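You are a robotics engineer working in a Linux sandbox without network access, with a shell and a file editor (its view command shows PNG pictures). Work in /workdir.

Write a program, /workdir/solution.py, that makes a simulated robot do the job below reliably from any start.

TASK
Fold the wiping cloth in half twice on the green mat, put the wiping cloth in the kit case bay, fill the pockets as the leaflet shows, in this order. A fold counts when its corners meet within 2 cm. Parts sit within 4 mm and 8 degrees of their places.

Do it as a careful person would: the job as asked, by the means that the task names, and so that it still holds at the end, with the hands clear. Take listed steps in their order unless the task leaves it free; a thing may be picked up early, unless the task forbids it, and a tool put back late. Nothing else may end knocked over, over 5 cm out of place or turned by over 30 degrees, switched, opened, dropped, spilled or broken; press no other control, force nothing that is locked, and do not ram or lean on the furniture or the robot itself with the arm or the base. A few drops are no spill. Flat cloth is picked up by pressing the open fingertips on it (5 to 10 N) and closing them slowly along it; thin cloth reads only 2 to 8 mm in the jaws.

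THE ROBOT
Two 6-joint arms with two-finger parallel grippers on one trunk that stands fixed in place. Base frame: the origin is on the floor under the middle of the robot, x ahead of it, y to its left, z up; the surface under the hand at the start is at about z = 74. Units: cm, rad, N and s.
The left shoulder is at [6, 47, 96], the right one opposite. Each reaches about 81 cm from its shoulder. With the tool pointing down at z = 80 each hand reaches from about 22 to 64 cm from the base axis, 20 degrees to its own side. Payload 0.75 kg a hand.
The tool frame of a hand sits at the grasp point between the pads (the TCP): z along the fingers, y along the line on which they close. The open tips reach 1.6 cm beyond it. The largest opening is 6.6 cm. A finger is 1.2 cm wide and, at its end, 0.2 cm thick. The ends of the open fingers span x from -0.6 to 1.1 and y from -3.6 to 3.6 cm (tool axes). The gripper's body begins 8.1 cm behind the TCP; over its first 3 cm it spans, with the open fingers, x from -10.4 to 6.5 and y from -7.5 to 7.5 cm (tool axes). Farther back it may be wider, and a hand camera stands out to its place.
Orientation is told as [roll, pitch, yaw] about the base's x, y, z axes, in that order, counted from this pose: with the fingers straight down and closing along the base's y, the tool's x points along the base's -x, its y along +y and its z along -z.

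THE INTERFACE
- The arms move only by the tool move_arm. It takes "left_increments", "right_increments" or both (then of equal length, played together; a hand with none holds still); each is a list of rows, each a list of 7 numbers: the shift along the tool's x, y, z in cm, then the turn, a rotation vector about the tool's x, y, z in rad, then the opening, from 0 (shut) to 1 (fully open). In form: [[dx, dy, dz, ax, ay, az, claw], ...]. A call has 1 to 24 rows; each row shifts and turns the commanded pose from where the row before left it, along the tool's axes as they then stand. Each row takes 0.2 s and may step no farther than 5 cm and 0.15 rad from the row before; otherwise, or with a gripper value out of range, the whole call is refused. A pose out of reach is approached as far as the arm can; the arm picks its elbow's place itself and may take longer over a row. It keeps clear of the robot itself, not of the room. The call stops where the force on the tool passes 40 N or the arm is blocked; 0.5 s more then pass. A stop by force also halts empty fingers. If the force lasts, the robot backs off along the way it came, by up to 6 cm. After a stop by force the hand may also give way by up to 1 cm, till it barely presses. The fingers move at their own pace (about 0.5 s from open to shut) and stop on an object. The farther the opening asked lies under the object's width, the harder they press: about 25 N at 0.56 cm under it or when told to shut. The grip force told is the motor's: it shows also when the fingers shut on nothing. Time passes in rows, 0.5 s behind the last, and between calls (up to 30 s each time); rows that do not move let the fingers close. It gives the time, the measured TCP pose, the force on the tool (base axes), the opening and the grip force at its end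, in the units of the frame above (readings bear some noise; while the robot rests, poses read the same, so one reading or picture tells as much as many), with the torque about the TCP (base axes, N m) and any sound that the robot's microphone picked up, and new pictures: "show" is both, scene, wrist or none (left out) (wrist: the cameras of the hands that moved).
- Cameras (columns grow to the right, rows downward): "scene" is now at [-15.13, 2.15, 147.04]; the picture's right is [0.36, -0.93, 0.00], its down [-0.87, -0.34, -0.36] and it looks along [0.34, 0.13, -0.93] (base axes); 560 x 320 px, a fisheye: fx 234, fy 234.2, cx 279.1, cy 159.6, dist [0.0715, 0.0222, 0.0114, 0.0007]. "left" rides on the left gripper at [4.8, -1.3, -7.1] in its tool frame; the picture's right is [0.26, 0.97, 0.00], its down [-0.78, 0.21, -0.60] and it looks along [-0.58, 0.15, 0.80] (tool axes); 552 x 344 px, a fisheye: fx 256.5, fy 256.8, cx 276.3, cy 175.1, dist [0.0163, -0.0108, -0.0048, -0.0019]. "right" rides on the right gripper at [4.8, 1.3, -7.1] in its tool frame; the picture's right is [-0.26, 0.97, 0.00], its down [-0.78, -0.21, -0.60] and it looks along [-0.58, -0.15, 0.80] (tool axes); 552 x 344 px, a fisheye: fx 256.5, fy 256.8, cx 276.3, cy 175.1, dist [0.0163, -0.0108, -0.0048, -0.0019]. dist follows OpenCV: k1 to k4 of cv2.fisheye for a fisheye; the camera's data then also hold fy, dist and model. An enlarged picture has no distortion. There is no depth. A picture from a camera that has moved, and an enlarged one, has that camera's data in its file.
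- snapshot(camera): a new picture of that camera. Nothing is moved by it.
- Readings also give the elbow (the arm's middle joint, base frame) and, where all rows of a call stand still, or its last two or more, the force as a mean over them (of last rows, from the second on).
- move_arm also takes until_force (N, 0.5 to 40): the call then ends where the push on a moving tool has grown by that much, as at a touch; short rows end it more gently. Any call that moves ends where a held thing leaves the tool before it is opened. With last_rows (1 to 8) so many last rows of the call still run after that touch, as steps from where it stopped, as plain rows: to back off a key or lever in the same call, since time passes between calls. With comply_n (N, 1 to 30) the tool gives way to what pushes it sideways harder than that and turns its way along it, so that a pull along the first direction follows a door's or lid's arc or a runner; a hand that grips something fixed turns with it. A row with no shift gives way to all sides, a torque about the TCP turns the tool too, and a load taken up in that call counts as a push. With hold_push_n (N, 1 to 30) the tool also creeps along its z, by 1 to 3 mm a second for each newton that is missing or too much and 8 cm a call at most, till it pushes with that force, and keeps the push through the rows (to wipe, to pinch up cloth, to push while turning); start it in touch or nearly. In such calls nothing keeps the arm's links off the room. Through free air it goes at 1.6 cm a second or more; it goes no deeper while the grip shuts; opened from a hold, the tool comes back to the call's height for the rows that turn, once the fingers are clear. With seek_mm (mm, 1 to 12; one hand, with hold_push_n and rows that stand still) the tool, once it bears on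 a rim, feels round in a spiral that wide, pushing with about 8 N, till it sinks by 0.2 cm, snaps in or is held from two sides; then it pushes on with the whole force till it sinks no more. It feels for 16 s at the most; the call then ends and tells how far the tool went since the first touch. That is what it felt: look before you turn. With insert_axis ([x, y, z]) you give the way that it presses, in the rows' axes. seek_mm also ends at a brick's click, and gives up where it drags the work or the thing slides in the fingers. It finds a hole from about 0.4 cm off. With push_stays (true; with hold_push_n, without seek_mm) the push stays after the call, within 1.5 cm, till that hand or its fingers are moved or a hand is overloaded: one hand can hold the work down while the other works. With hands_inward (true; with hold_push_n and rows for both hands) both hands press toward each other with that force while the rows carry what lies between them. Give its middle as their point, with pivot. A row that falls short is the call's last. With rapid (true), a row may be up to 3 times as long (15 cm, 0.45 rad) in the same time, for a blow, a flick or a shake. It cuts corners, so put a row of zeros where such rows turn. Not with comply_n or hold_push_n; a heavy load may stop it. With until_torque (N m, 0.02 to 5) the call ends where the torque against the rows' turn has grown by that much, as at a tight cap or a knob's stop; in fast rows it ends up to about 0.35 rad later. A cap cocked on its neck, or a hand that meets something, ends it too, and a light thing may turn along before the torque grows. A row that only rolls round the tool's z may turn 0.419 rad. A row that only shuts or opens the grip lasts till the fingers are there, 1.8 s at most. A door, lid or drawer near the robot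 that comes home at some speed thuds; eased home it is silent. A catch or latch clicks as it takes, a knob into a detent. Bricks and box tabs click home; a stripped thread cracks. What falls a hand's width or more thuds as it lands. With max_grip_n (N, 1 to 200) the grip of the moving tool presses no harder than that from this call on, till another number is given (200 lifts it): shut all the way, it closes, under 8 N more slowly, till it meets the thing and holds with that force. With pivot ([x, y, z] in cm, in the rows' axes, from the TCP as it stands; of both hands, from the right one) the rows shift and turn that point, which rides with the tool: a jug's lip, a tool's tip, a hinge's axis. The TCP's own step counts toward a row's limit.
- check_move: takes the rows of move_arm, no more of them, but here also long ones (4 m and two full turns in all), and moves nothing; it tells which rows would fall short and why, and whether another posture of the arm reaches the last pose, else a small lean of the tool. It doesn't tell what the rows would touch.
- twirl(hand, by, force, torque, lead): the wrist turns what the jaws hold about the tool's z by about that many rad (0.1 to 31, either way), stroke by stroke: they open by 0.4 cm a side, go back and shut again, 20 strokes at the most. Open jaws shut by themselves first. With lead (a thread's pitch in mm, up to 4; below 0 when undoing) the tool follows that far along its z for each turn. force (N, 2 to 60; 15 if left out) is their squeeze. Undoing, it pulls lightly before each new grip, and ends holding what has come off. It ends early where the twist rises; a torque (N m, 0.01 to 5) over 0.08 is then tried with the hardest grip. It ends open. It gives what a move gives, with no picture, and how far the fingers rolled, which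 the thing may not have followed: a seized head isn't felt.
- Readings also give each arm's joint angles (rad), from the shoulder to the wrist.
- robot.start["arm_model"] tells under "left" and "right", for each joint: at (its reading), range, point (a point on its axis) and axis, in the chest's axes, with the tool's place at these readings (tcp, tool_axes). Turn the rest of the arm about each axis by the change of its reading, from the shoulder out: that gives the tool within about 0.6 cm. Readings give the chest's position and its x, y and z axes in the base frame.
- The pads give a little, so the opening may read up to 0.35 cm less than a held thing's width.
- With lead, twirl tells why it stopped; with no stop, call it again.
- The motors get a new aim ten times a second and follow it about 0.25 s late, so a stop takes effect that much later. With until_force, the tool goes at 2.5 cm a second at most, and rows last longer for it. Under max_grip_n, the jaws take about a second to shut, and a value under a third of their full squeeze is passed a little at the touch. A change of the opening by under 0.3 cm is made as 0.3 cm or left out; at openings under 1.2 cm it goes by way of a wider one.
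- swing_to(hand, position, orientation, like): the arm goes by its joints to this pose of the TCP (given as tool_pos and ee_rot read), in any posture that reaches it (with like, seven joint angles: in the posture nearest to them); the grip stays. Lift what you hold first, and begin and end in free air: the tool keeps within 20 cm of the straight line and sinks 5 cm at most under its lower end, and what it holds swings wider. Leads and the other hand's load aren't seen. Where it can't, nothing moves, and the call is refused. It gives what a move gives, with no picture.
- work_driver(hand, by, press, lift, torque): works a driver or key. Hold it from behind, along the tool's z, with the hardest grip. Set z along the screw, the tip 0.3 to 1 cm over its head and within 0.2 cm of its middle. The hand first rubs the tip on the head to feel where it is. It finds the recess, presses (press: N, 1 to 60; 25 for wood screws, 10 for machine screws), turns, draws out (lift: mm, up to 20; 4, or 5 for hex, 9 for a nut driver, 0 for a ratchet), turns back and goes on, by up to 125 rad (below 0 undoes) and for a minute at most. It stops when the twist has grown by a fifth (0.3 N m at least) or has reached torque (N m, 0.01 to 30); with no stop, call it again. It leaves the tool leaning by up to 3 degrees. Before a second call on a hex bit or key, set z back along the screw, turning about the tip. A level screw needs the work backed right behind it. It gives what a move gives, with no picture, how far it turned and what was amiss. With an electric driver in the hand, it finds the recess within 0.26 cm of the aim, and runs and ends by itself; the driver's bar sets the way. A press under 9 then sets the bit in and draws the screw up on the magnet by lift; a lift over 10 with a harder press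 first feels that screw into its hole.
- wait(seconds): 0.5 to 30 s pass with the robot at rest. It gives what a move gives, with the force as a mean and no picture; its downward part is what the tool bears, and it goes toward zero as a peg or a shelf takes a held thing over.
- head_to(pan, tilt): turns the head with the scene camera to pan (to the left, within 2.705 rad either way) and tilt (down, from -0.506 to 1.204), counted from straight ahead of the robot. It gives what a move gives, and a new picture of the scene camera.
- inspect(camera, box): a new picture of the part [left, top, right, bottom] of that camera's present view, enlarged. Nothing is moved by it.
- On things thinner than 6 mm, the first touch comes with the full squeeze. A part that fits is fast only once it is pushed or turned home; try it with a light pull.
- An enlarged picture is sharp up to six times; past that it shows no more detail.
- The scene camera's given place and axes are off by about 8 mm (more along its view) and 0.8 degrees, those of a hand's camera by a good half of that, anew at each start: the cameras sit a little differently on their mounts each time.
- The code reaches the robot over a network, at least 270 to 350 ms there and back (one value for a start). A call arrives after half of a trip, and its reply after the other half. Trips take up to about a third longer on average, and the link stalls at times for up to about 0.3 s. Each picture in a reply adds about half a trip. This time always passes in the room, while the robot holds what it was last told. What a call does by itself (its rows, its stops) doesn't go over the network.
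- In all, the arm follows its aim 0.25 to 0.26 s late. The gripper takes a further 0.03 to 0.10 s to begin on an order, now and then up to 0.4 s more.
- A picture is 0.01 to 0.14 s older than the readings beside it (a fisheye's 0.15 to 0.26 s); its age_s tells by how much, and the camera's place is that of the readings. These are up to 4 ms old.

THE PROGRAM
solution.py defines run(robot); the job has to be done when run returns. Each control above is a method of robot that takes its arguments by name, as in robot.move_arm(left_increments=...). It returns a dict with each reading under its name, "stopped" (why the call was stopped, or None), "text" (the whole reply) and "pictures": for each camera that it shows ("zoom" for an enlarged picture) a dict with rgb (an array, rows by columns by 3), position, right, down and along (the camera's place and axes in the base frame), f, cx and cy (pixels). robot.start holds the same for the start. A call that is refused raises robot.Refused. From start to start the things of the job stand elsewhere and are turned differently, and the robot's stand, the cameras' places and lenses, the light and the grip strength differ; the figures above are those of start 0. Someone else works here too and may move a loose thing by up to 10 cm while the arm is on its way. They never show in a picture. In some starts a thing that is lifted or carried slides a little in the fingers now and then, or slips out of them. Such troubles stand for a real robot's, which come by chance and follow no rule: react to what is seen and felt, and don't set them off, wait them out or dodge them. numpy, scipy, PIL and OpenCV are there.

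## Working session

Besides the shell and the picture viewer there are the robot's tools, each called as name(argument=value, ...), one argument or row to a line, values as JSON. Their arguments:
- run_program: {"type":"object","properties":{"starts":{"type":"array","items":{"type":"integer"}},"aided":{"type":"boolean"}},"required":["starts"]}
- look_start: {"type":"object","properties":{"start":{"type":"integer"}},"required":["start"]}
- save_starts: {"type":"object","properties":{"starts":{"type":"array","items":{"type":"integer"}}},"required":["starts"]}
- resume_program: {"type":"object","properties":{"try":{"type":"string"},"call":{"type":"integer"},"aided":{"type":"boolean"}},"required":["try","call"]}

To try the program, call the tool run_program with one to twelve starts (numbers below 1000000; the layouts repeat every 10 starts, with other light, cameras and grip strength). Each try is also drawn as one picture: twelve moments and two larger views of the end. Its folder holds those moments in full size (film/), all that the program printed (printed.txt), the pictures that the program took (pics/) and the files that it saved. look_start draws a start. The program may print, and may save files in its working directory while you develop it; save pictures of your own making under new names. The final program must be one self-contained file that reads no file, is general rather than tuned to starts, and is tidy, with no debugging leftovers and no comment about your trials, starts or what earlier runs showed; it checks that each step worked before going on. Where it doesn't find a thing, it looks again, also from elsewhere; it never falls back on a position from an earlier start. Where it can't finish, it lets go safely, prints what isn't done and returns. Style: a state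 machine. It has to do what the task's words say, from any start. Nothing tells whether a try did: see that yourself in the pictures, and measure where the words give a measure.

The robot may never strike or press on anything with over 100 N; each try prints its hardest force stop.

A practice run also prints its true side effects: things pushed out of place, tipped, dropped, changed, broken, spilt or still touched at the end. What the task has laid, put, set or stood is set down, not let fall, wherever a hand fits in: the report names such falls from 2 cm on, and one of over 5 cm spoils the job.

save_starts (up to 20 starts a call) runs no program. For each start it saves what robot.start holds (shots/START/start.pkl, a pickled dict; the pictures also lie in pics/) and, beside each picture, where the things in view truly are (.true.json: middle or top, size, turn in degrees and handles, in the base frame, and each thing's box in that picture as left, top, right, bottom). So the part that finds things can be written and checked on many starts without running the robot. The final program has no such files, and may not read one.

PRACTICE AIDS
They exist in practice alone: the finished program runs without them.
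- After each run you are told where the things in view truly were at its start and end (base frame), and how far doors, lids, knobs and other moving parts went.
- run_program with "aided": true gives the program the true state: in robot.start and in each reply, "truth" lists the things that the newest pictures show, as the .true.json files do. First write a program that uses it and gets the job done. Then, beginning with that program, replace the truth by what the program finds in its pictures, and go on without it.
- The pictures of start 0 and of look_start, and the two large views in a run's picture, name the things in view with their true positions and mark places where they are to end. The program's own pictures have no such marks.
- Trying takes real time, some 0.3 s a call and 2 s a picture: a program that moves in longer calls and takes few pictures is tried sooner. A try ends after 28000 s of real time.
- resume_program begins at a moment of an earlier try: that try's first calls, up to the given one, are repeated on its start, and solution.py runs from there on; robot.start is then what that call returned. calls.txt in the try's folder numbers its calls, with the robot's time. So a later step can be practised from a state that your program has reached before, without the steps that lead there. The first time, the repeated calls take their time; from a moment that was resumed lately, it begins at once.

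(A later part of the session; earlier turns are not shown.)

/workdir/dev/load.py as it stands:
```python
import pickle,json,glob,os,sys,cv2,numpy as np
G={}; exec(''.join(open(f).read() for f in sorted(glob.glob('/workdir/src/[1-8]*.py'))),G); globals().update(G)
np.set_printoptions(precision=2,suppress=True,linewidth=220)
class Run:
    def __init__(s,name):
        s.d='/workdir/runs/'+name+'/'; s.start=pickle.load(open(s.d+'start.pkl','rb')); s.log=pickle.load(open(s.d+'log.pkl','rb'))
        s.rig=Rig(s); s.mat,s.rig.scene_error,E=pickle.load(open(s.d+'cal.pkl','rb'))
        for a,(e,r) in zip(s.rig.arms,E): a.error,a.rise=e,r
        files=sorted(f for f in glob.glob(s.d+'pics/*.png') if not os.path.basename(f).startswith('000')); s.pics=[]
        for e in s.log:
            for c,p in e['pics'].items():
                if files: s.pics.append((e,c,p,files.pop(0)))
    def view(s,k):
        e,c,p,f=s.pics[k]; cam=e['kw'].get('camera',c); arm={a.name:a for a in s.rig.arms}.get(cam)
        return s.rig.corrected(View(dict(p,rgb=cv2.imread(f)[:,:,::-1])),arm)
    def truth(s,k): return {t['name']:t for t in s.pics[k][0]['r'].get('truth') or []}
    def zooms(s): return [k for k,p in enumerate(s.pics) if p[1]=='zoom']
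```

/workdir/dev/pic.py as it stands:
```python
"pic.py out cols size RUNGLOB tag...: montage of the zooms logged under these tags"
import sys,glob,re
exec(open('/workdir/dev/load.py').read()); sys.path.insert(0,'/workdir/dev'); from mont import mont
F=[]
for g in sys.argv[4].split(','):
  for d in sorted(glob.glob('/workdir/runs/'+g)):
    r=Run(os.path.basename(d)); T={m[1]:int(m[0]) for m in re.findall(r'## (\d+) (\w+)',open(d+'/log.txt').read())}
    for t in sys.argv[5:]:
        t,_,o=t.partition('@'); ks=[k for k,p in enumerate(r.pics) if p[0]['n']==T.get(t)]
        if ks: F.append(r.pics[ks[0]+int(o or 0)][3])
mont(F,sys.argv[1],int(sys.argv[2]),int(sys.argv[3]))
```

View /workdir/view/a.png

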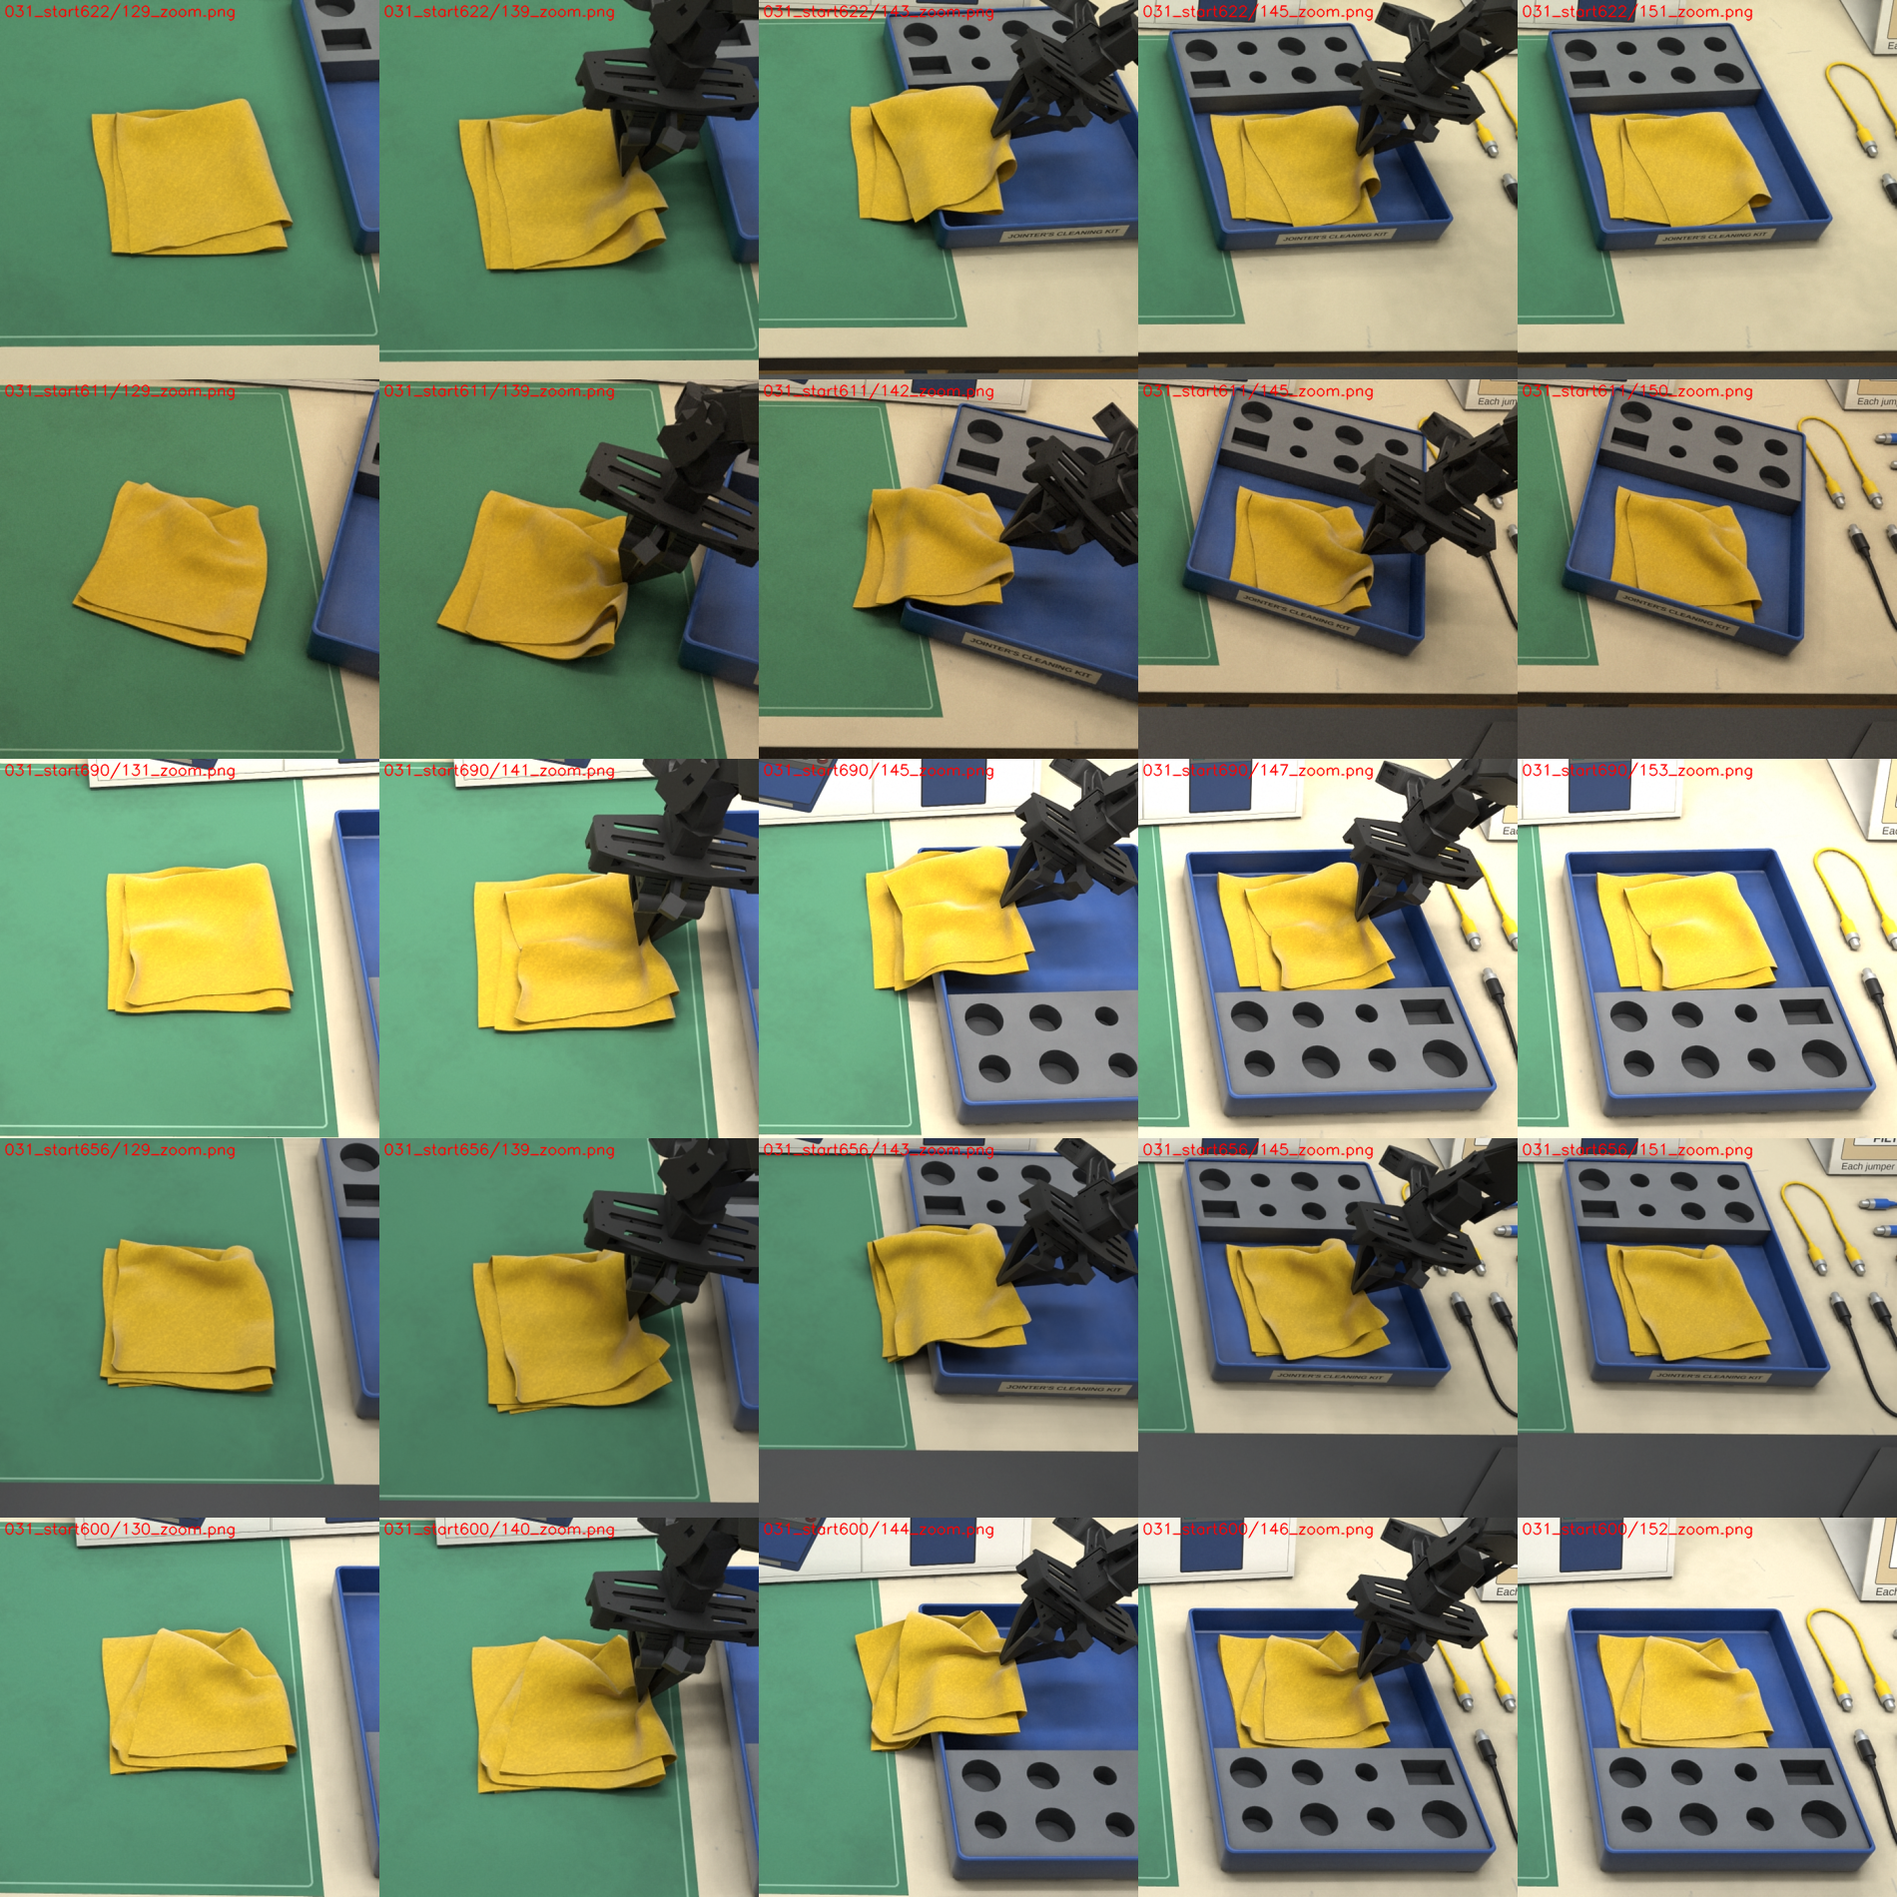

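```bash
cd /workdir && grep -hE "^tips" runs/032_*/log.txt | cut -c1-100; grep -n "^OPT" runs/031_start600/solution.py; grep -hE "LIFT" runs/031_start6[0-3]*/log.txt | cut -c1-140; cat src/20_arm.py
```

```text
tips [ 0.4  -0.42 74.34] [ 0.41  0.47 74.48] half 15.945394104326457
tips [ 0.46 -0.61 74.17] [ 0.46  0.63 74.22] half 16.043110631869187
tips [ 0.21 -0.11 74.39] [ 0.25  0.61 74.7 ] half 16.01513486833024
tips [ 1.24 -2.2  74.5 ] [ 2.06  2.3  74.74] half 15.819696609101864
tips [ 0.31 -0.29 74.36] [ 0.08  0.28 74.43] half 16.05219317206907
tips [ 0.33 -0.91 74.45] [ 0.53  1.06 74.4 ] half 15.801768337559764
tips [ 0.11 -0.14 74.23] [ 0.25  0.06 74.45] half 16.052626602860702
tips [ 0.15 -0.31 74.32] [ 0.18  0.5  74.54] half 15.903013466432714
tips [ 0.01 -0.02 74.15] [ 0.08  0.24 74.25] half 16.089379260866316
tips [-0.1  -0.58 74.3 ] [ 0.35  0.52 74.3 ] half 15.90475540418906
tips [ 0.2  -0.28 74.34] [ 0.1   0.06 74.44] half 15.948128543278
tips [ 0.44 -0.8  74.37] [ 0.35  0.99 74.47] half 16.05035045963711
tips [ 0.36 -0.29 74.59] [ 0.2   0.36 74.63] half 15.95241730552532
tips [ 0.42 -0.8  74.69] [ 0.36  1.09 74.75] half 15.756427260010287
tips [ 0.3  -0.32 74.29] [ 0.39  0.7  74.62] half 15.974597889626128
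tips [ 0.26 -0.24 74.39] [ 0.11  0.22 74.53] half 15.672691621409964
tips [ 0.35 -0.63 74.29] [ 0.01  0.17 74.4 ] half 15.907988061699367
tips [ 0.14 -0.33 74.32] [ 0.07  0.36 74.44] half 15.95119287890414
tips [ 0.46 -0.58 74.4 ] [ 0.15  0.25 74.27] half 15.960170031876505
tips [ 0.21 -0.4  74.47] [ 0.03  0.39 74.46] half 15.571955429357647
tips [ 0.09 -0.13 74.38] [ 0.19  0.52 74.54] half 16.093539049567667
tips [ 0.08 -0.28 74.45] [ 0.2   0.37 74.63] half 15.904606732248507
783:OPT=dict(mode='scoop',face=-LEFT,deep3=1.,lead3=.3,nearest=32,force2=7,inset1=1.9,hem=4.6,bias=0.,back=0.,op1=4.3,inset=1.8,spine=1.8,single=0,side=.55,facing=1,op2=4.2,last=0.,short=.5,dy=-.5,lead=.1,inset3=8,op3=6.6,thick3=1.1,last3=0.)
30 LIFT l [46.03 24.19 80.43] tilt [-2.1  0.9] F [-0.6 -1.6 -2.6] Tx -0.13 gap 0.27 6.9
30 LIFT r [48.48 -4.27 79.43] tilt [-2.1  8.7] F [ 8.2 10.6 -1.8] Tx 0.09 gap 0.24 33.3
58 LIFT r [49.9  -5.63 78.03] tilt [-4.2 29.4] F [ 5.8  5.7 -3.4] Tx 0.11 gap 0.26 5.1
58 LIFT l [49.32  7.16 77.99] tilt [ -4.2 -29.2] F [ 5.9 -4.5 -3.3] Tx -0.18 gap 0.34 5.3
112 LIFT r [46.59 -8.62 77.46] tilt [-4.4 14.7] F [ 6.5  5.5 -2.7] Tx 0.17 gap 0.26 33.1
30 LIFT l [45.54 14.53 79.96] tilt [-2.4  1.1] F [-0.7 -3.9 -3.9] Tx -0.10 gap 0.28 5.7
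30 LIFT r [ 47.73 -13.71  79.75] tilt [-2.3 -1.4] F [-0.8  2.7 -2.5] Tx 0.14 gap 0.22 33.1
58 LIFT r [49.64 -5.45 77.95] tilt [-4.9 29. ] F [ 7.5  8.  -3.8] Tx 0.10 gap 0.34 6.9
58 LIFT l [48.81  6.77 77.99] tilt [ -3.8 -29.1] F [ 6.8 -7.5 -3.2] Tx -0.12 gap 0.32 13.8
112 LIFT r [ 43.7  -15.88  77.94] tilt [ 2.5 14.3] F [ 5.2  4.  -2.1] Tx 0.11 gap 0.21 32.7
30 LIFT l [43.12 17.03 80.09] tilt [-2.2  1.5] F [-0.5 -2.6 -4. ] Tx -0.10 gap 0.24 22.9
30 LIFT r [ 46.45 -11.33  79.72] tilt [-2.3 -1.8] F [-0.6  2.1 -2.8] Tx 0.11 gap 0.21 22.7
58 LIFT r [50.32 -4.86 77.86] tilt [-6.2 29. ] F [ 7.1  6.7 -3.3] Tx 0.12 gap 0.3 4.0
58 LIFT l [48.82  7.21 77.46] tilt [ -3.9 -29.2] F [ 6.5 -5.5 -3.2] Tx -0.16 gap 0.24 5.0
112 LIFT r [ 43.47 -12.67  78.07] tilt [-4.3 15.2] F [ 4.   4.3 -1.4] Tx 0.02 gap 1.02 22.3
30 LIFT l [38.94 20.41 80.57] tilt [-2.  1.] F [-0.8 -5.  -3.5] Tx -0.15 gap 0.27 5.0
30 LIFT r [36.43 -7.82 80.24] tilt [-1.9 -1.5] F [ 0.8  3.3 -3.2] Tx 0.06 gap 0.23 32.6
58 LIFT r [48.66 -6.66 78.18] tilt [-5.8 29.5] F [ 5.5  7.9 -2.7] Tx 0.09 gap 0.29 33.3
58 LIFT l [48.11  6.2  78.21] tilt [ -5.7 -29.4] F [ 6.1 -7.8 -2.7] Tx -0.14 gap 0.36 9.6
112 LIFT r [ 39.28 -15.27  78.35] tilt [-1.8 15.2] F [ 3.5  3.9 -3.2] Tx 0.05 gap 0.8 30.2


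# ---------------------------------------------------------------- arms

class Arm:
    """Kinematics of one arm, and the error between its readings and its true pose."""

    UPPER, FORE, HAND = np.array([6.0, 0.0, 30.0]), 30.0, 19.97
    # Spread of the error: camera shift and turn on its mount, then the six joints' offsets.
    SPREAD = np.array([0.5] * 3 + [0.008] * 3 + [0.02] * 3 + [0.04] * 3)

    def __init__(self, name, start):
        self.name = name
        self.side = 1 if name == "left" else -1
        self.shoulder = np.array([6.0, 47.0 * self.side, 96.0])
        self.error = np.zeros(12)
        self.rise = 0.0
        self.update(start)
        self.aim = self.read.R
        self.opening = FULL_GAP if self.gap > FULL_GAP - 0.3 else self.gap
        self.whole = View(start["pictures"][name])
        camera = self.whole.told
        self.mount = Pose(self.read.R.T @ (camera.p - self.read.p), self.read.R.T @ camera.R)

    def update(self, reply):
        value = lambda key: np.array(reply[f"{self.name}_{key}"], float)
        self.read = Pose(value("tool_pos"), Rotation.from_euler("xyz", value("ee_rot")).as_matrix() @ TOOL_DOWN)
        self.gap, self.squeeze = float(value("finger_gap")), float(value("grip_force"))
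        self.force, self.torque = value("force"), value("torque")
        self.angles = value("joint angles")

    def forward(self, q):
        upper = rz(q[0]) @ ry(q[1])
        fore = upper @ ry(q[2])
        tool = fore @ rz(q[3]) @ ry(q[4]) @ rz(q[5])
        return Pose(self.shoulder + upper @ self.UPPER + fore[:, 2] * self.FORE + tool[:, 2] * self.HAND, tool)

    def inverse(self, pose):
        wrist = pose.p - pose.R[:, 2] * self.HAND - self.shoulder
        upper, offset = norm(self.UPPER), np.arctan2(self.UPPER[0], self.UPPER[2])
        bend = np.arccos(np.clip((wrist @ wrist - upper ** 2 - self.FORE ** 2) / (2 * upper * self.FORE), -1, 1))
        lean = np.arctan2(norm(wrist[:2]), wrist[2]) - np.arctan2(self.FORE * np.sin(bend),
                                                                  upper + self.FORE * np.cos(bend))
        m = (rz(heading(wrist)) @ ry(lean + bend)).T @ pose.R
        return np.array([heading(wrist), lean - offset, bend + offset, np.arctan2(m[1, 2], m[0, 2]),
                         np.arccos(np.clip(m[2, 2], -1, 1)), np.arctan2(m[2, 1], -m[2, 0])])

    def true_of(self, read):
        pose = self.forward(self.inverse(read) + self.error[6:])
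        return Pose(pose.p + UP * self.rise, pose.R)

    def reading_of(self, pose):
        """The reading that the arm gives when it truly is at this pose."""
        read = pose
        for _ in range(3):
            true, model = self.true_of(read), self.forward(self.inverse(read))
            read = Pose(pose.p - true.p + model.p, pose.R @ true.R.T @ model.R)
        return read

    @property
    def pose(self):
        return self.true_of(self.read)

    def tool_in(self, view):
        """The true pose of the tool when its camera took this view."""
        R = view.told.R @ self.mount.R.T
        return self.true_of(Pose(view.told.p - R @ self.mount.p, R))

    def camera_at(self, tool):
        return Pose(tool.p + tool.R @ (self.mount.p + self.error[:3]), tool.R @ turn(self.error[3:6]) @ self.mount.R)

    def bearing(self, point):
        return heading(point - self.shoulder)

    @property
    def tip(self):
        pose = self.pose
        return pose.p + pose.R[:, 2] * TIP

    def reaches(self, pose):
        return norm(pose.p - pose.R[:, 2] * self.HAND - self.shoulder) < 59.3 and self.inverse(pose)[1] < 1.17

    def lean_for(self, tips, R, direction, least=0.0):
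        """The least lean toward this direction with which the fingertips reach all these points."""
        for lean in np.arange(least, 1.2, 0.02):
            if all(self.reaches(tipped(tip, tilt(direction, lean) @ R)) for tip in tips):
                return lean
        raise Trouble(f"the {self.name} hand cannot reach {np.round(tips[0])}")

    def reaching(self, tip, R):
        """The pose with the fingertips at this point, leaned outward from R as far as the reach needs."""
        out, closing = toward(self.bearing(tip)), unit(at(R[:, 1], 0))
        direction = unit(out - 0.5 * closing * (out @ closing))
        return tipped(tip, tilt(direction, self.lean_for([tip], R, direction)) @ R)

    def upright(self, point, yaw, least=0.0):
        """The pose at this point with the tool turned by yaw and pointing down as nearly as it can."""
        point, R = np.asarray(point, float), rz(yaw) @ TOOL_DOWN
        out = toward(self.bearing(point))
        return Pose(point, tilt(out, self.lean_for([point - UP * TIP], R, out, least)) @ R)


class Rig:
    """The robot: moves in the work frame and corrected pictures."""

    def __init__(self, robot):
        self.robot = robot
        self.left, self.right = self.arms = [Arm(name, robot.start) for name in ("left", "right")]
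        self.scene_error = np.zeros(6)
        self.scene = View(robot.start["pictures"]["scene"])
        self.stopped = None

    def call(self, name, **arguments):
        reply = getattr(self.robot, name)(**arguments)
        if "left_tool_pos" in reply:
            for arm in self.arms:
                arm.update(reply)
        return reply

    def play(self, rows, **options):
        """Runs rows that are given in the base frame as (shift, turn, opening). True if all of them ran."""
        count = max(len(each) for each in rows.values())
        for first in range(0, count, 24):
            increments, aims = {}, {}
            for arm, each in rows.items():
                each = each + [(STILL, STILL, each[-1][2])] * (count - len(each))
                R, out = arm.aim, []
                for shift, spin, opening in each[first:first + 24]:
                    out.append([float(v) for v in (*(R.T @ shift), *(R.T @ spin), opening / FULL_GAP)])
                    R = turn(spin) @ R
                increments[arm.name + "_increments"], aims[arm] = out, (R, opening)
            reply = self.call("move_arm", **increments, **options)
            short = "out of reach" in reply["text"]
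            self.stopped = reply["stopped"] or ("out of reach" if short else None)
            for arm, (R, opening) in aims.items():
                arm.aim, arm.opening = arm.read.R if self.stopped else R, opening
            if self.stopped:
                return False
        return True

    def move(self, paths, step=4.0, still=0, opening=None, **options):
        """Takes each arm through its poses, in step, starting from where it is measured to be."""
        rows = {arm: [] for arm in paths}
        last = {arm: arm.read for arm in paths}
        gaps = {arm: arm.opening if opening is None else opening for arm in paths}
        for index in range(max(len(path) for path in paths.values())):
            legs = {}
            for arm, path in paths.items():
                goal = arm.reading_of(path[min(index, len(path) - 1)])
                legs[arm], last[arm] = (goal.p - last[arm].p, turn_of(goal.R @ last[arm].R.T)), goal
            count = int(max(max(norm(shift) / step, norm(spin) / 0.14) for shift, spin in legs.values())) + 1
            for arm, (shift, spin) in legs.items():
                rows[arm] += [(shift / count, spin / count, gaps[arm])] * count
        for arm in paths:
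            rows[arm] += [(STILL, STILL, gaps[arm])] * still
        return self.play(rows, **options)

    def settle(self, goals, tolerance=0.15, tries=3):
        """Corrects the arms until they rest at their goals."""
        for _ in range(tries):
            off = {arm: [goal] for arm, goal in goals.items()
                   if norm(goal.p - arm.pose.p) > tolerance
                   or norm(turn_of(goal.R @ arm.pose.R.T)) > tolerance / 15}
            if not off or not self.move(off, still=2):
                break

    def follow(self, plans, **options):
        """Plays each arm's (pose, opening) steps as they stand, from wherever it is."""
        rows = {}
        for arm, plan in plans.items():
            reads = [arm.reading_of(pose) for pose, _ in plan]
            rows[arm] = [(b.p - a.p, turn_of(b.R @ a.R.T), opening)
                         for a, b, (_, opening) in zip(reads, reads[1:], plan[1:])]
        return self.play(rows, **options)

    def grip(self, arms, openings, **options):
        """Steps the fingers through these openings while the arms stand still."""
        return self.play({arm: [(STILL, STILL, gap) for gap in openings] for arm in arms}, **options)

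    def corrected(self, view, arm=None):
        if arm:
            return view.placed(arm.camera_at(arm.tool_in(view)))
        p, R = view.told
        return view.placed(Pose(p + R @ self.scene_error[:3], R @ turn(self.scene_error[3:])))

    def snapshot(self, arm=None):
        name = arm.name if arm else "scene"
        return self.corrected(View(self.call("snapshot", camera=name)["pictures"][name]), arm)

    def aim_head(self, pan, tilt):
        self.scene = View(self.call("head_to", pan=pan, tilt=tilt)["pictures"]["scene"])

    def zoom(self, points, arm=None):
        """An enlarged picture of these points, from the scene camera or from an arm's."""
        whole = arm.whole.placed(arm.camera_at(arm.pose)) if arm else self.corrected(self.scene)
        pixels = whole.project(points)
        size = np.array(whole.rgb.shape[1::-1]) - 1
        low = np.clip(pixels.min(0), 0, size - 40)
        high = np.clip(pixels.max(0), low + 40, size)
        reply = self.call("inspect", camera=arm.name if arm else "scene", box=[int(v) for v in (*low, *high)])
        return self.corrected(View(reply["pictures"]["zoom"]), arm)
```

```bash
cd /workdir && cat src/10_geom.py; python3 dev/pic.py view/a.png 4 460 '031_*690,031_*611,031_*656,031_*600' lift2 laid2 fold2 ironed
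```

```text
import copy
from collections import namedtuple

import cv2
import numpy as np
from scipy import ndimage
from scipy.optimize import least_squares
from scipy.spatial.transform import Rotation

# Lengths are in cm and angles in rad. The work frame is the base frame with the table top at TABLE.
TABLE = 74.0
MAT_SIDE = 44.0
AHEAD, LEFT, UP = np.eye(3)
STILL = np.zeros(3)
TOOL_DOWN = np.diag([-1.0, 1.0, -1.0])
FULL_GAP = 6.6
TIP = 1.6


class Trouble(Exception):
    """A step cannot be done."""


# ---------------------------------------------------------------- geometry

Pose = namedtuple("Pose", "p R")


def turn(vector):
    return Rotation.from_rotvec(vector).as_matrix()


def turn_of(matrix):
    return Rotation.from_matrix(matrix).as_rotvec()


def ry(angle):
    c, s = np.cos(angle), np.sin(angle)
    return np.array([[c, 0, s], [0, 1, 0], [-s, 0, c]])


def rz(angle):
    c, s = np.cos(angle), np.sin(angle)
    return np.array([[c, -s, 0], [s, c, 0], [0, 0, 1]])


def norm(vector):
    return np.linalg.norm(vector, axis=-1)


def unit(vector):
    return np.asarray(vector, float) / (norm(vector)[..., None] + 1e-12)


def at(point, z):
    """The point at another height."""
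    return np.array([point[0], point[1], z], float)


def heading(vector):
    return np.arctan2(vector[1], vector[0])


def toward(angle):
    return np.array([np.cos(angle), np.sin(angle), 0.0])


def left_of(direction):
    return np.cross(UP, direction)


def tilt(direction, angle):
    """The turn that swings a downward tool's fingertips toward this level direction."""
    return turn(np.cross(direction, UP) * angle)


def tipped(tip, R):
    """The pose that has its fingertips at this point."""
    return Pose(tip - R[:, 2] * TIP, R)


def raised(pose, height):
    return Pose(pose.p + UP * height, pose.R)


def wrap(angle, period=2 * np.pi):
    return (angle + period / 2) % period - period / 2


class View:
    """A picture with its camera, fisheye or pinhole."""

    def __init__(self, picture):
        self.rgb = np.asarray(picture["rgb"], np.float32)
        u, _, v = np.linalg.svd(np.array([picture["right"], picture["down"], picture["along"]], float).T)
        self.told = self.pose = Pose(np.array(picture["position"], float), u @ v)
        self.focal = np.array([picture["f"], picture.get("fy", picture["f"])], float)
        self.centre = np.array([picture["cx"], picture["cy"]], float)
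        self.dist = picture.get("dist")

    def placed(self, pose):
        other = copy.copy(self)
        other.pose = pose
        return other

    def stretch(self, angle):
        square, k = angle * angle, self.dist
        return 1 + square * (k[0] + square * (k[1] + square * (k[2] + square * k[3])))

    def project(self, points):
        d = (np.asarray(points, float) - self.pose.p) @ self.pose.R
        if self.dist is None:
            return self.centre + self.focal * d[..., :2] / np.maximum(d[..., 2:], 1e-3)
        radius = np.hypot(d[..., 0], d[..., 1]) + 1e-12
        angle = np.minimum(np.arctan2(radius, d[..., 2]), 1.45)
        return self.centre + self.focal * d[..., :2] * (angle * self.stretch(angle) / radius)[..., None]

    def ray(self, pixels):
        m = (np.asarray(pixels, float) - self.centre) / self.focal
        if self.dist is None:
            d = np.concatenate([m, np.ones_like(m[..., :1])], -1)
        else:
            angle = bent = norm(m) + 1e-12
            for _ in range(12):
                angle = bent / self.stretch(np.minimum(angle, 1.45))
            d = np.concatenate([m * (np.sin(angle) / bent)[..., None], np.cos(angle)[..., None]], -1)
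        return unit(d) @ self.pose.R.T

    def hit(self, pixels, z):
        """Where the rays of these pixels meet the level z."""
        d = self.ray(pixels)
        return self.pose.p + d * (z - self.pose.p[2]) / np.minimum(d[..., 2:], -1e-3)


def sample(image, pixels, outside=0.0):
    return ndimage.map_coordinates(image, [pixels[..., 1], pixels[..., 0]], order=1, cval=outside)
```

View /workdir/view/a.png

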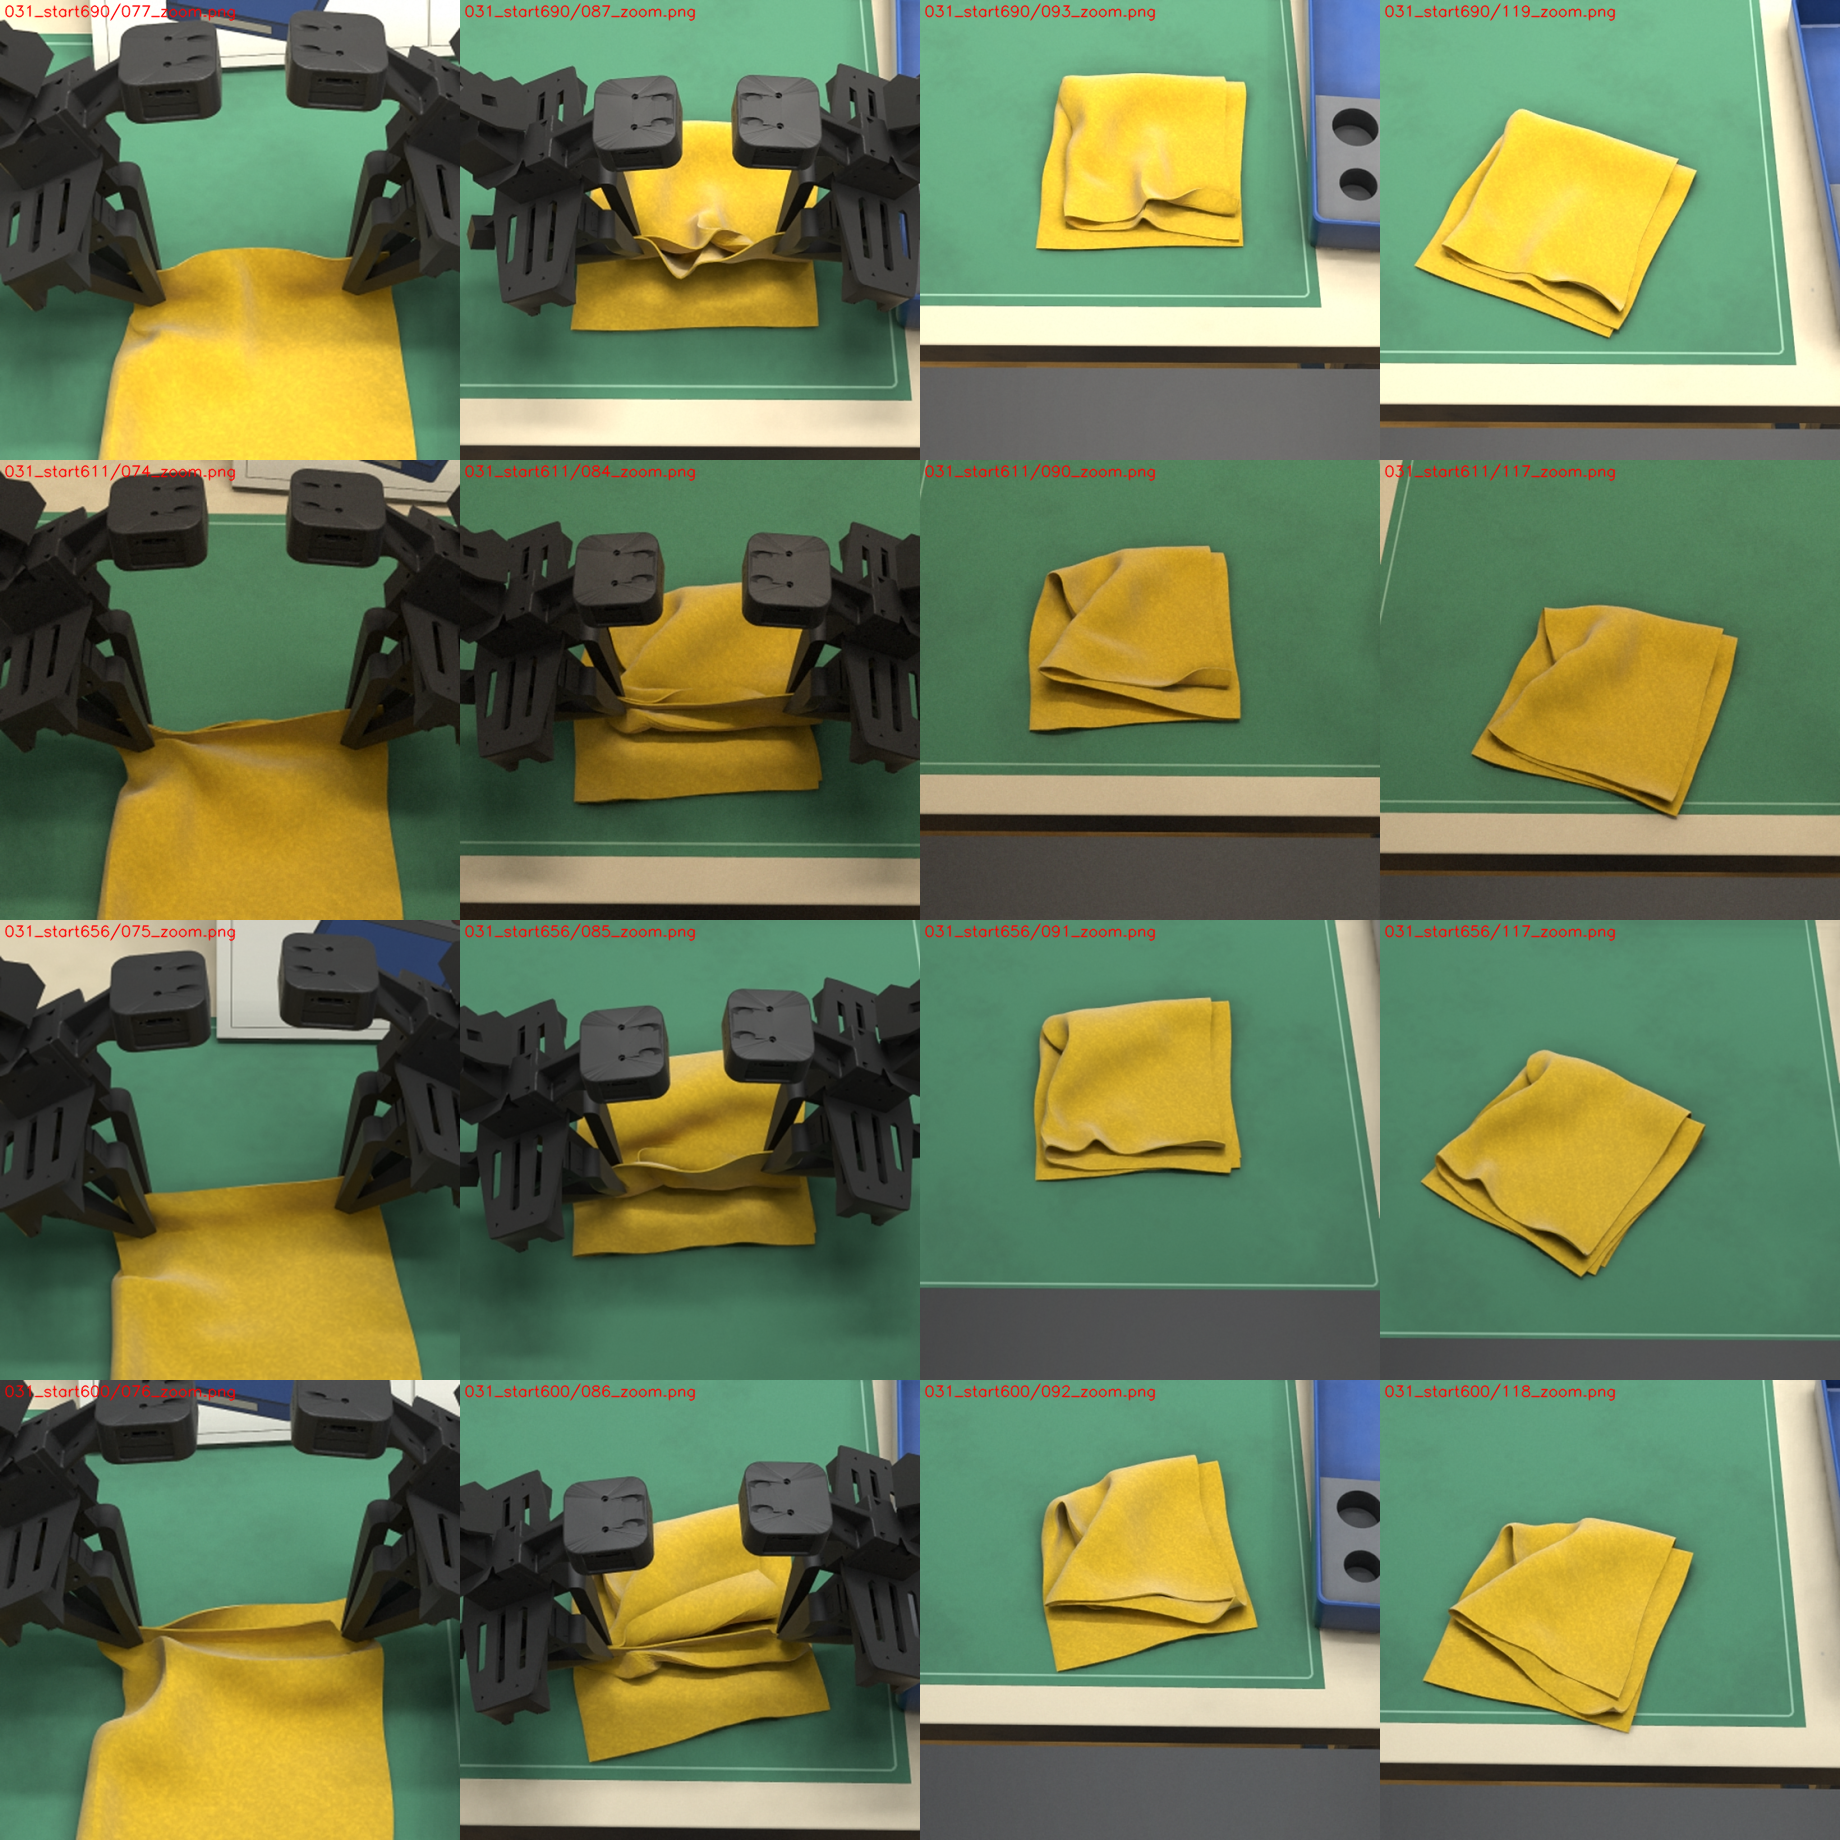

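```bash
cd /workdir && cat > /tmp/f1.py <<'E'
import sys,glob,re,json,numpy as np
for run in range(22,40):
    row=[]
    for d in sorted(glob.glob('runs/%03d_*'%run)):
        try: T=open(d+'/log.txt').read()
        except: continue
        m=re.search(r'## \d+ fold1 (\[\[.*?\]\])',T); g=re.findall(r'LIFT ([lr]).* gap ([\d.]+)',T)[:2]
        if not g: continue
        op=re.search(r"'op1': ([\d.]+)",T); ins=re.search(r"'inset1': ([\d.]+)",T)
        s=d.split('start')[1]+(':%s'%op[1] if op else '')+('/%s'%ins[1] if ins else '')
        if m: C=np.array(json.loads(m[1])); s+=' %.1f,%.1f|%.1f,%.1f'%(*(C[3]-C[0])[:2],*(C[2]-C[1])[:2])
        else: s+=' FAIL'+str(g)
        row.append(s)
    if row: print(run,';  '.join(row))
E
python3 /tmp/f1.py
```

```text
22 801 0.2,-0.3|0.2,-0.1;  812 0.0,-0.3|0.0,-0.3;  823 0.0,-1.6|0.0,-1.4;  834 0.1,-0.8|0.2,-0.6;  847 0.1,-0.6|0.3,-0.5;  858 0.0,-0.9|0.0,-0.9;  869 1.7,-1.8|1.5,-1.7;  870 0.5,-0.8|0.7,0.0;  885 0.5,-0.7|0.2,-0.6;  896 0.3,-0.7|0.9,-0.6;  921 0.2,-0.5|0.1,-0.6;  972 0.3,-0.1|0.2,0.0
23 301 3.7,-1.1|0.4,-0.6;  309 FAIL[('l', '0.29'), ('r', '0.0')];  310 3.7,-0.8|0.4,-0.4;  312 0.7,-0.4|0.5,-0.3;  323 3.8,-1.0|0.3,-0.7;  325 0.8,-0.7|0.3,-0.4;  334 0.8,0.4|-2.4,0.4;  336 3.5,-1.1|0.4,-0.7;  341 0.5,-0.8|0.5,-0.6;  347 3.8,-1.3|0.3,-0.8;  352 0.6,-0.6|0.6,-0.6;  358 0.8,-1.2|0.3,-0.8
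24 401 -0.1,-0.7|0.5,-0.7;  412 0.3,-1.0|0.4,-0.6;  425 0.2,-0.4|0.6,-0.2;  436 0.2,-0.8|0.4,-0.6;  449 0.0,-0.6|0.2,-0.5;  451 0.0,-0.7|0.3,-0.6;  503 0.4,-0.8|0.3,-0.6;  514 FAIL[('l', '0.14'), ('r', '0.0')];  527 0.0,-0.8|0.3,-0.6;  538 0.1,-0.8|0.2,-0.6;  540 0.1,-0.5|0.8,-0.4;  552 0.2,-0.8|0.3,-0.5
28 1 0.1,-0.9|0.2,-0.5;  105 0.2,-0.3|0.5,0.0;  113/5 FAIL[('l', '0.0'), ('r', '0.2')];  12/5 FAIL[('l', '0.0'), ('r', '0.23')];  25 0.2,-0.4|1.0,-0.4;  33 0.3,-1.2|-0.2,-1.0;  48 0.1,-0.9|0.2,-0.6;  59/5 FAIL[('l', '0.24'), ('r', '0.0')];  66 0.4,-0.8|0.5,-0.5;  77/5 FAIL[('l', '0.0'), ('r', '0.25')];  81 0.2,-0.6|0.2,-0.6;  92/5 FAIL[('l', '0.0'), ('r', '0.24')]
29 1 0.0,-1.0|0.2,-0.9;  103 0.0,-1.3|1.3,-1.2;  115 0.4,-0.7|0.8,-0.3;  12 FAIL[('l', '0.3'), ('r', '0.0')];  23 0.3,-0.7|1.7,-0.7;  35 0.4,-0.7|0.5,-0.5;  46 0.3,-0.3|1.7,-0.4;  57 0.2,-0.8|0.4,-0.7;  68 0.0,-0.9|0.2,-0.5;  79 0.0,-0.6|0.3,-0.5;  80 0.3,-0.8|0.5,-0.6;  91 0.1,-0.9|0.1,-0.6
30 201 0.2,-0.8|0.1,-0.8;  211 0.0,-0.7|0.3,-0.6;  222 0.2,-0.8|0.4,-0.9;  233 0.3,-0.8|0.3,-0.7;  245 0.4,-0.7|0.7,-0.4;  256 0.2,-0.9|0.3,-0.9;  268 -0.1,-0.5|0.4,-0.4;  279 0.3,-0.8|0.0,-0.5;  281 0.0,-0.6|0.6,-0.4;  293 0.2,-1.2|-0.2,-1.2;  305 0.4,-1.0|0.5,-0.4;  316 -0.1,-0.8|0.4,-0.4
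31 600 0.2,-0.7|0.5,-0.6;  611 0.4,-1.0|-0.2,-0.9;  622 0.3,-0.9|0.5,-0.8;  633 0.1,-0.8|0.3,-0.6;  645 0.4,-0.4|0.6,-0.3;  656 0.2,-0.9|0.4,-0.6;  667 0.1,-0.8|0.4,-0.7;  678 0.2,-0.8|0.3,-0.6;  689 0.0,-0.6|0.5,-0.4;  690 0.4,-0.9|0.2,-0.8;  701 0.2,-0.9|0.0,-0.8;  713 0.6,-1.0|0.2,-1.0
32 721 FAIL[('l', '0.2'), ('r', '0.0')];  732 FAIL[('l', '0.26'), ('r', '0.0')];  743 -0.3,0.9|3.3,1.0;  755 0.1,1.0|3.7,1.3;  766 0.0,-0.7|0.5,-0.4;  777 -0.1,0.7|3.4,0.9;  788 -0.2,-0.5|0.1,-0.4;  799 0.0,-0.6|0.2,-0.3;  800 -0.9,-2.3|-3.0,-2.2;  811 0.1,-1.3|0.5,-0.7;  822 -3.5,1.1|0.2,1.2;  833 -0.1,-0.6|0.1,-0.5
```

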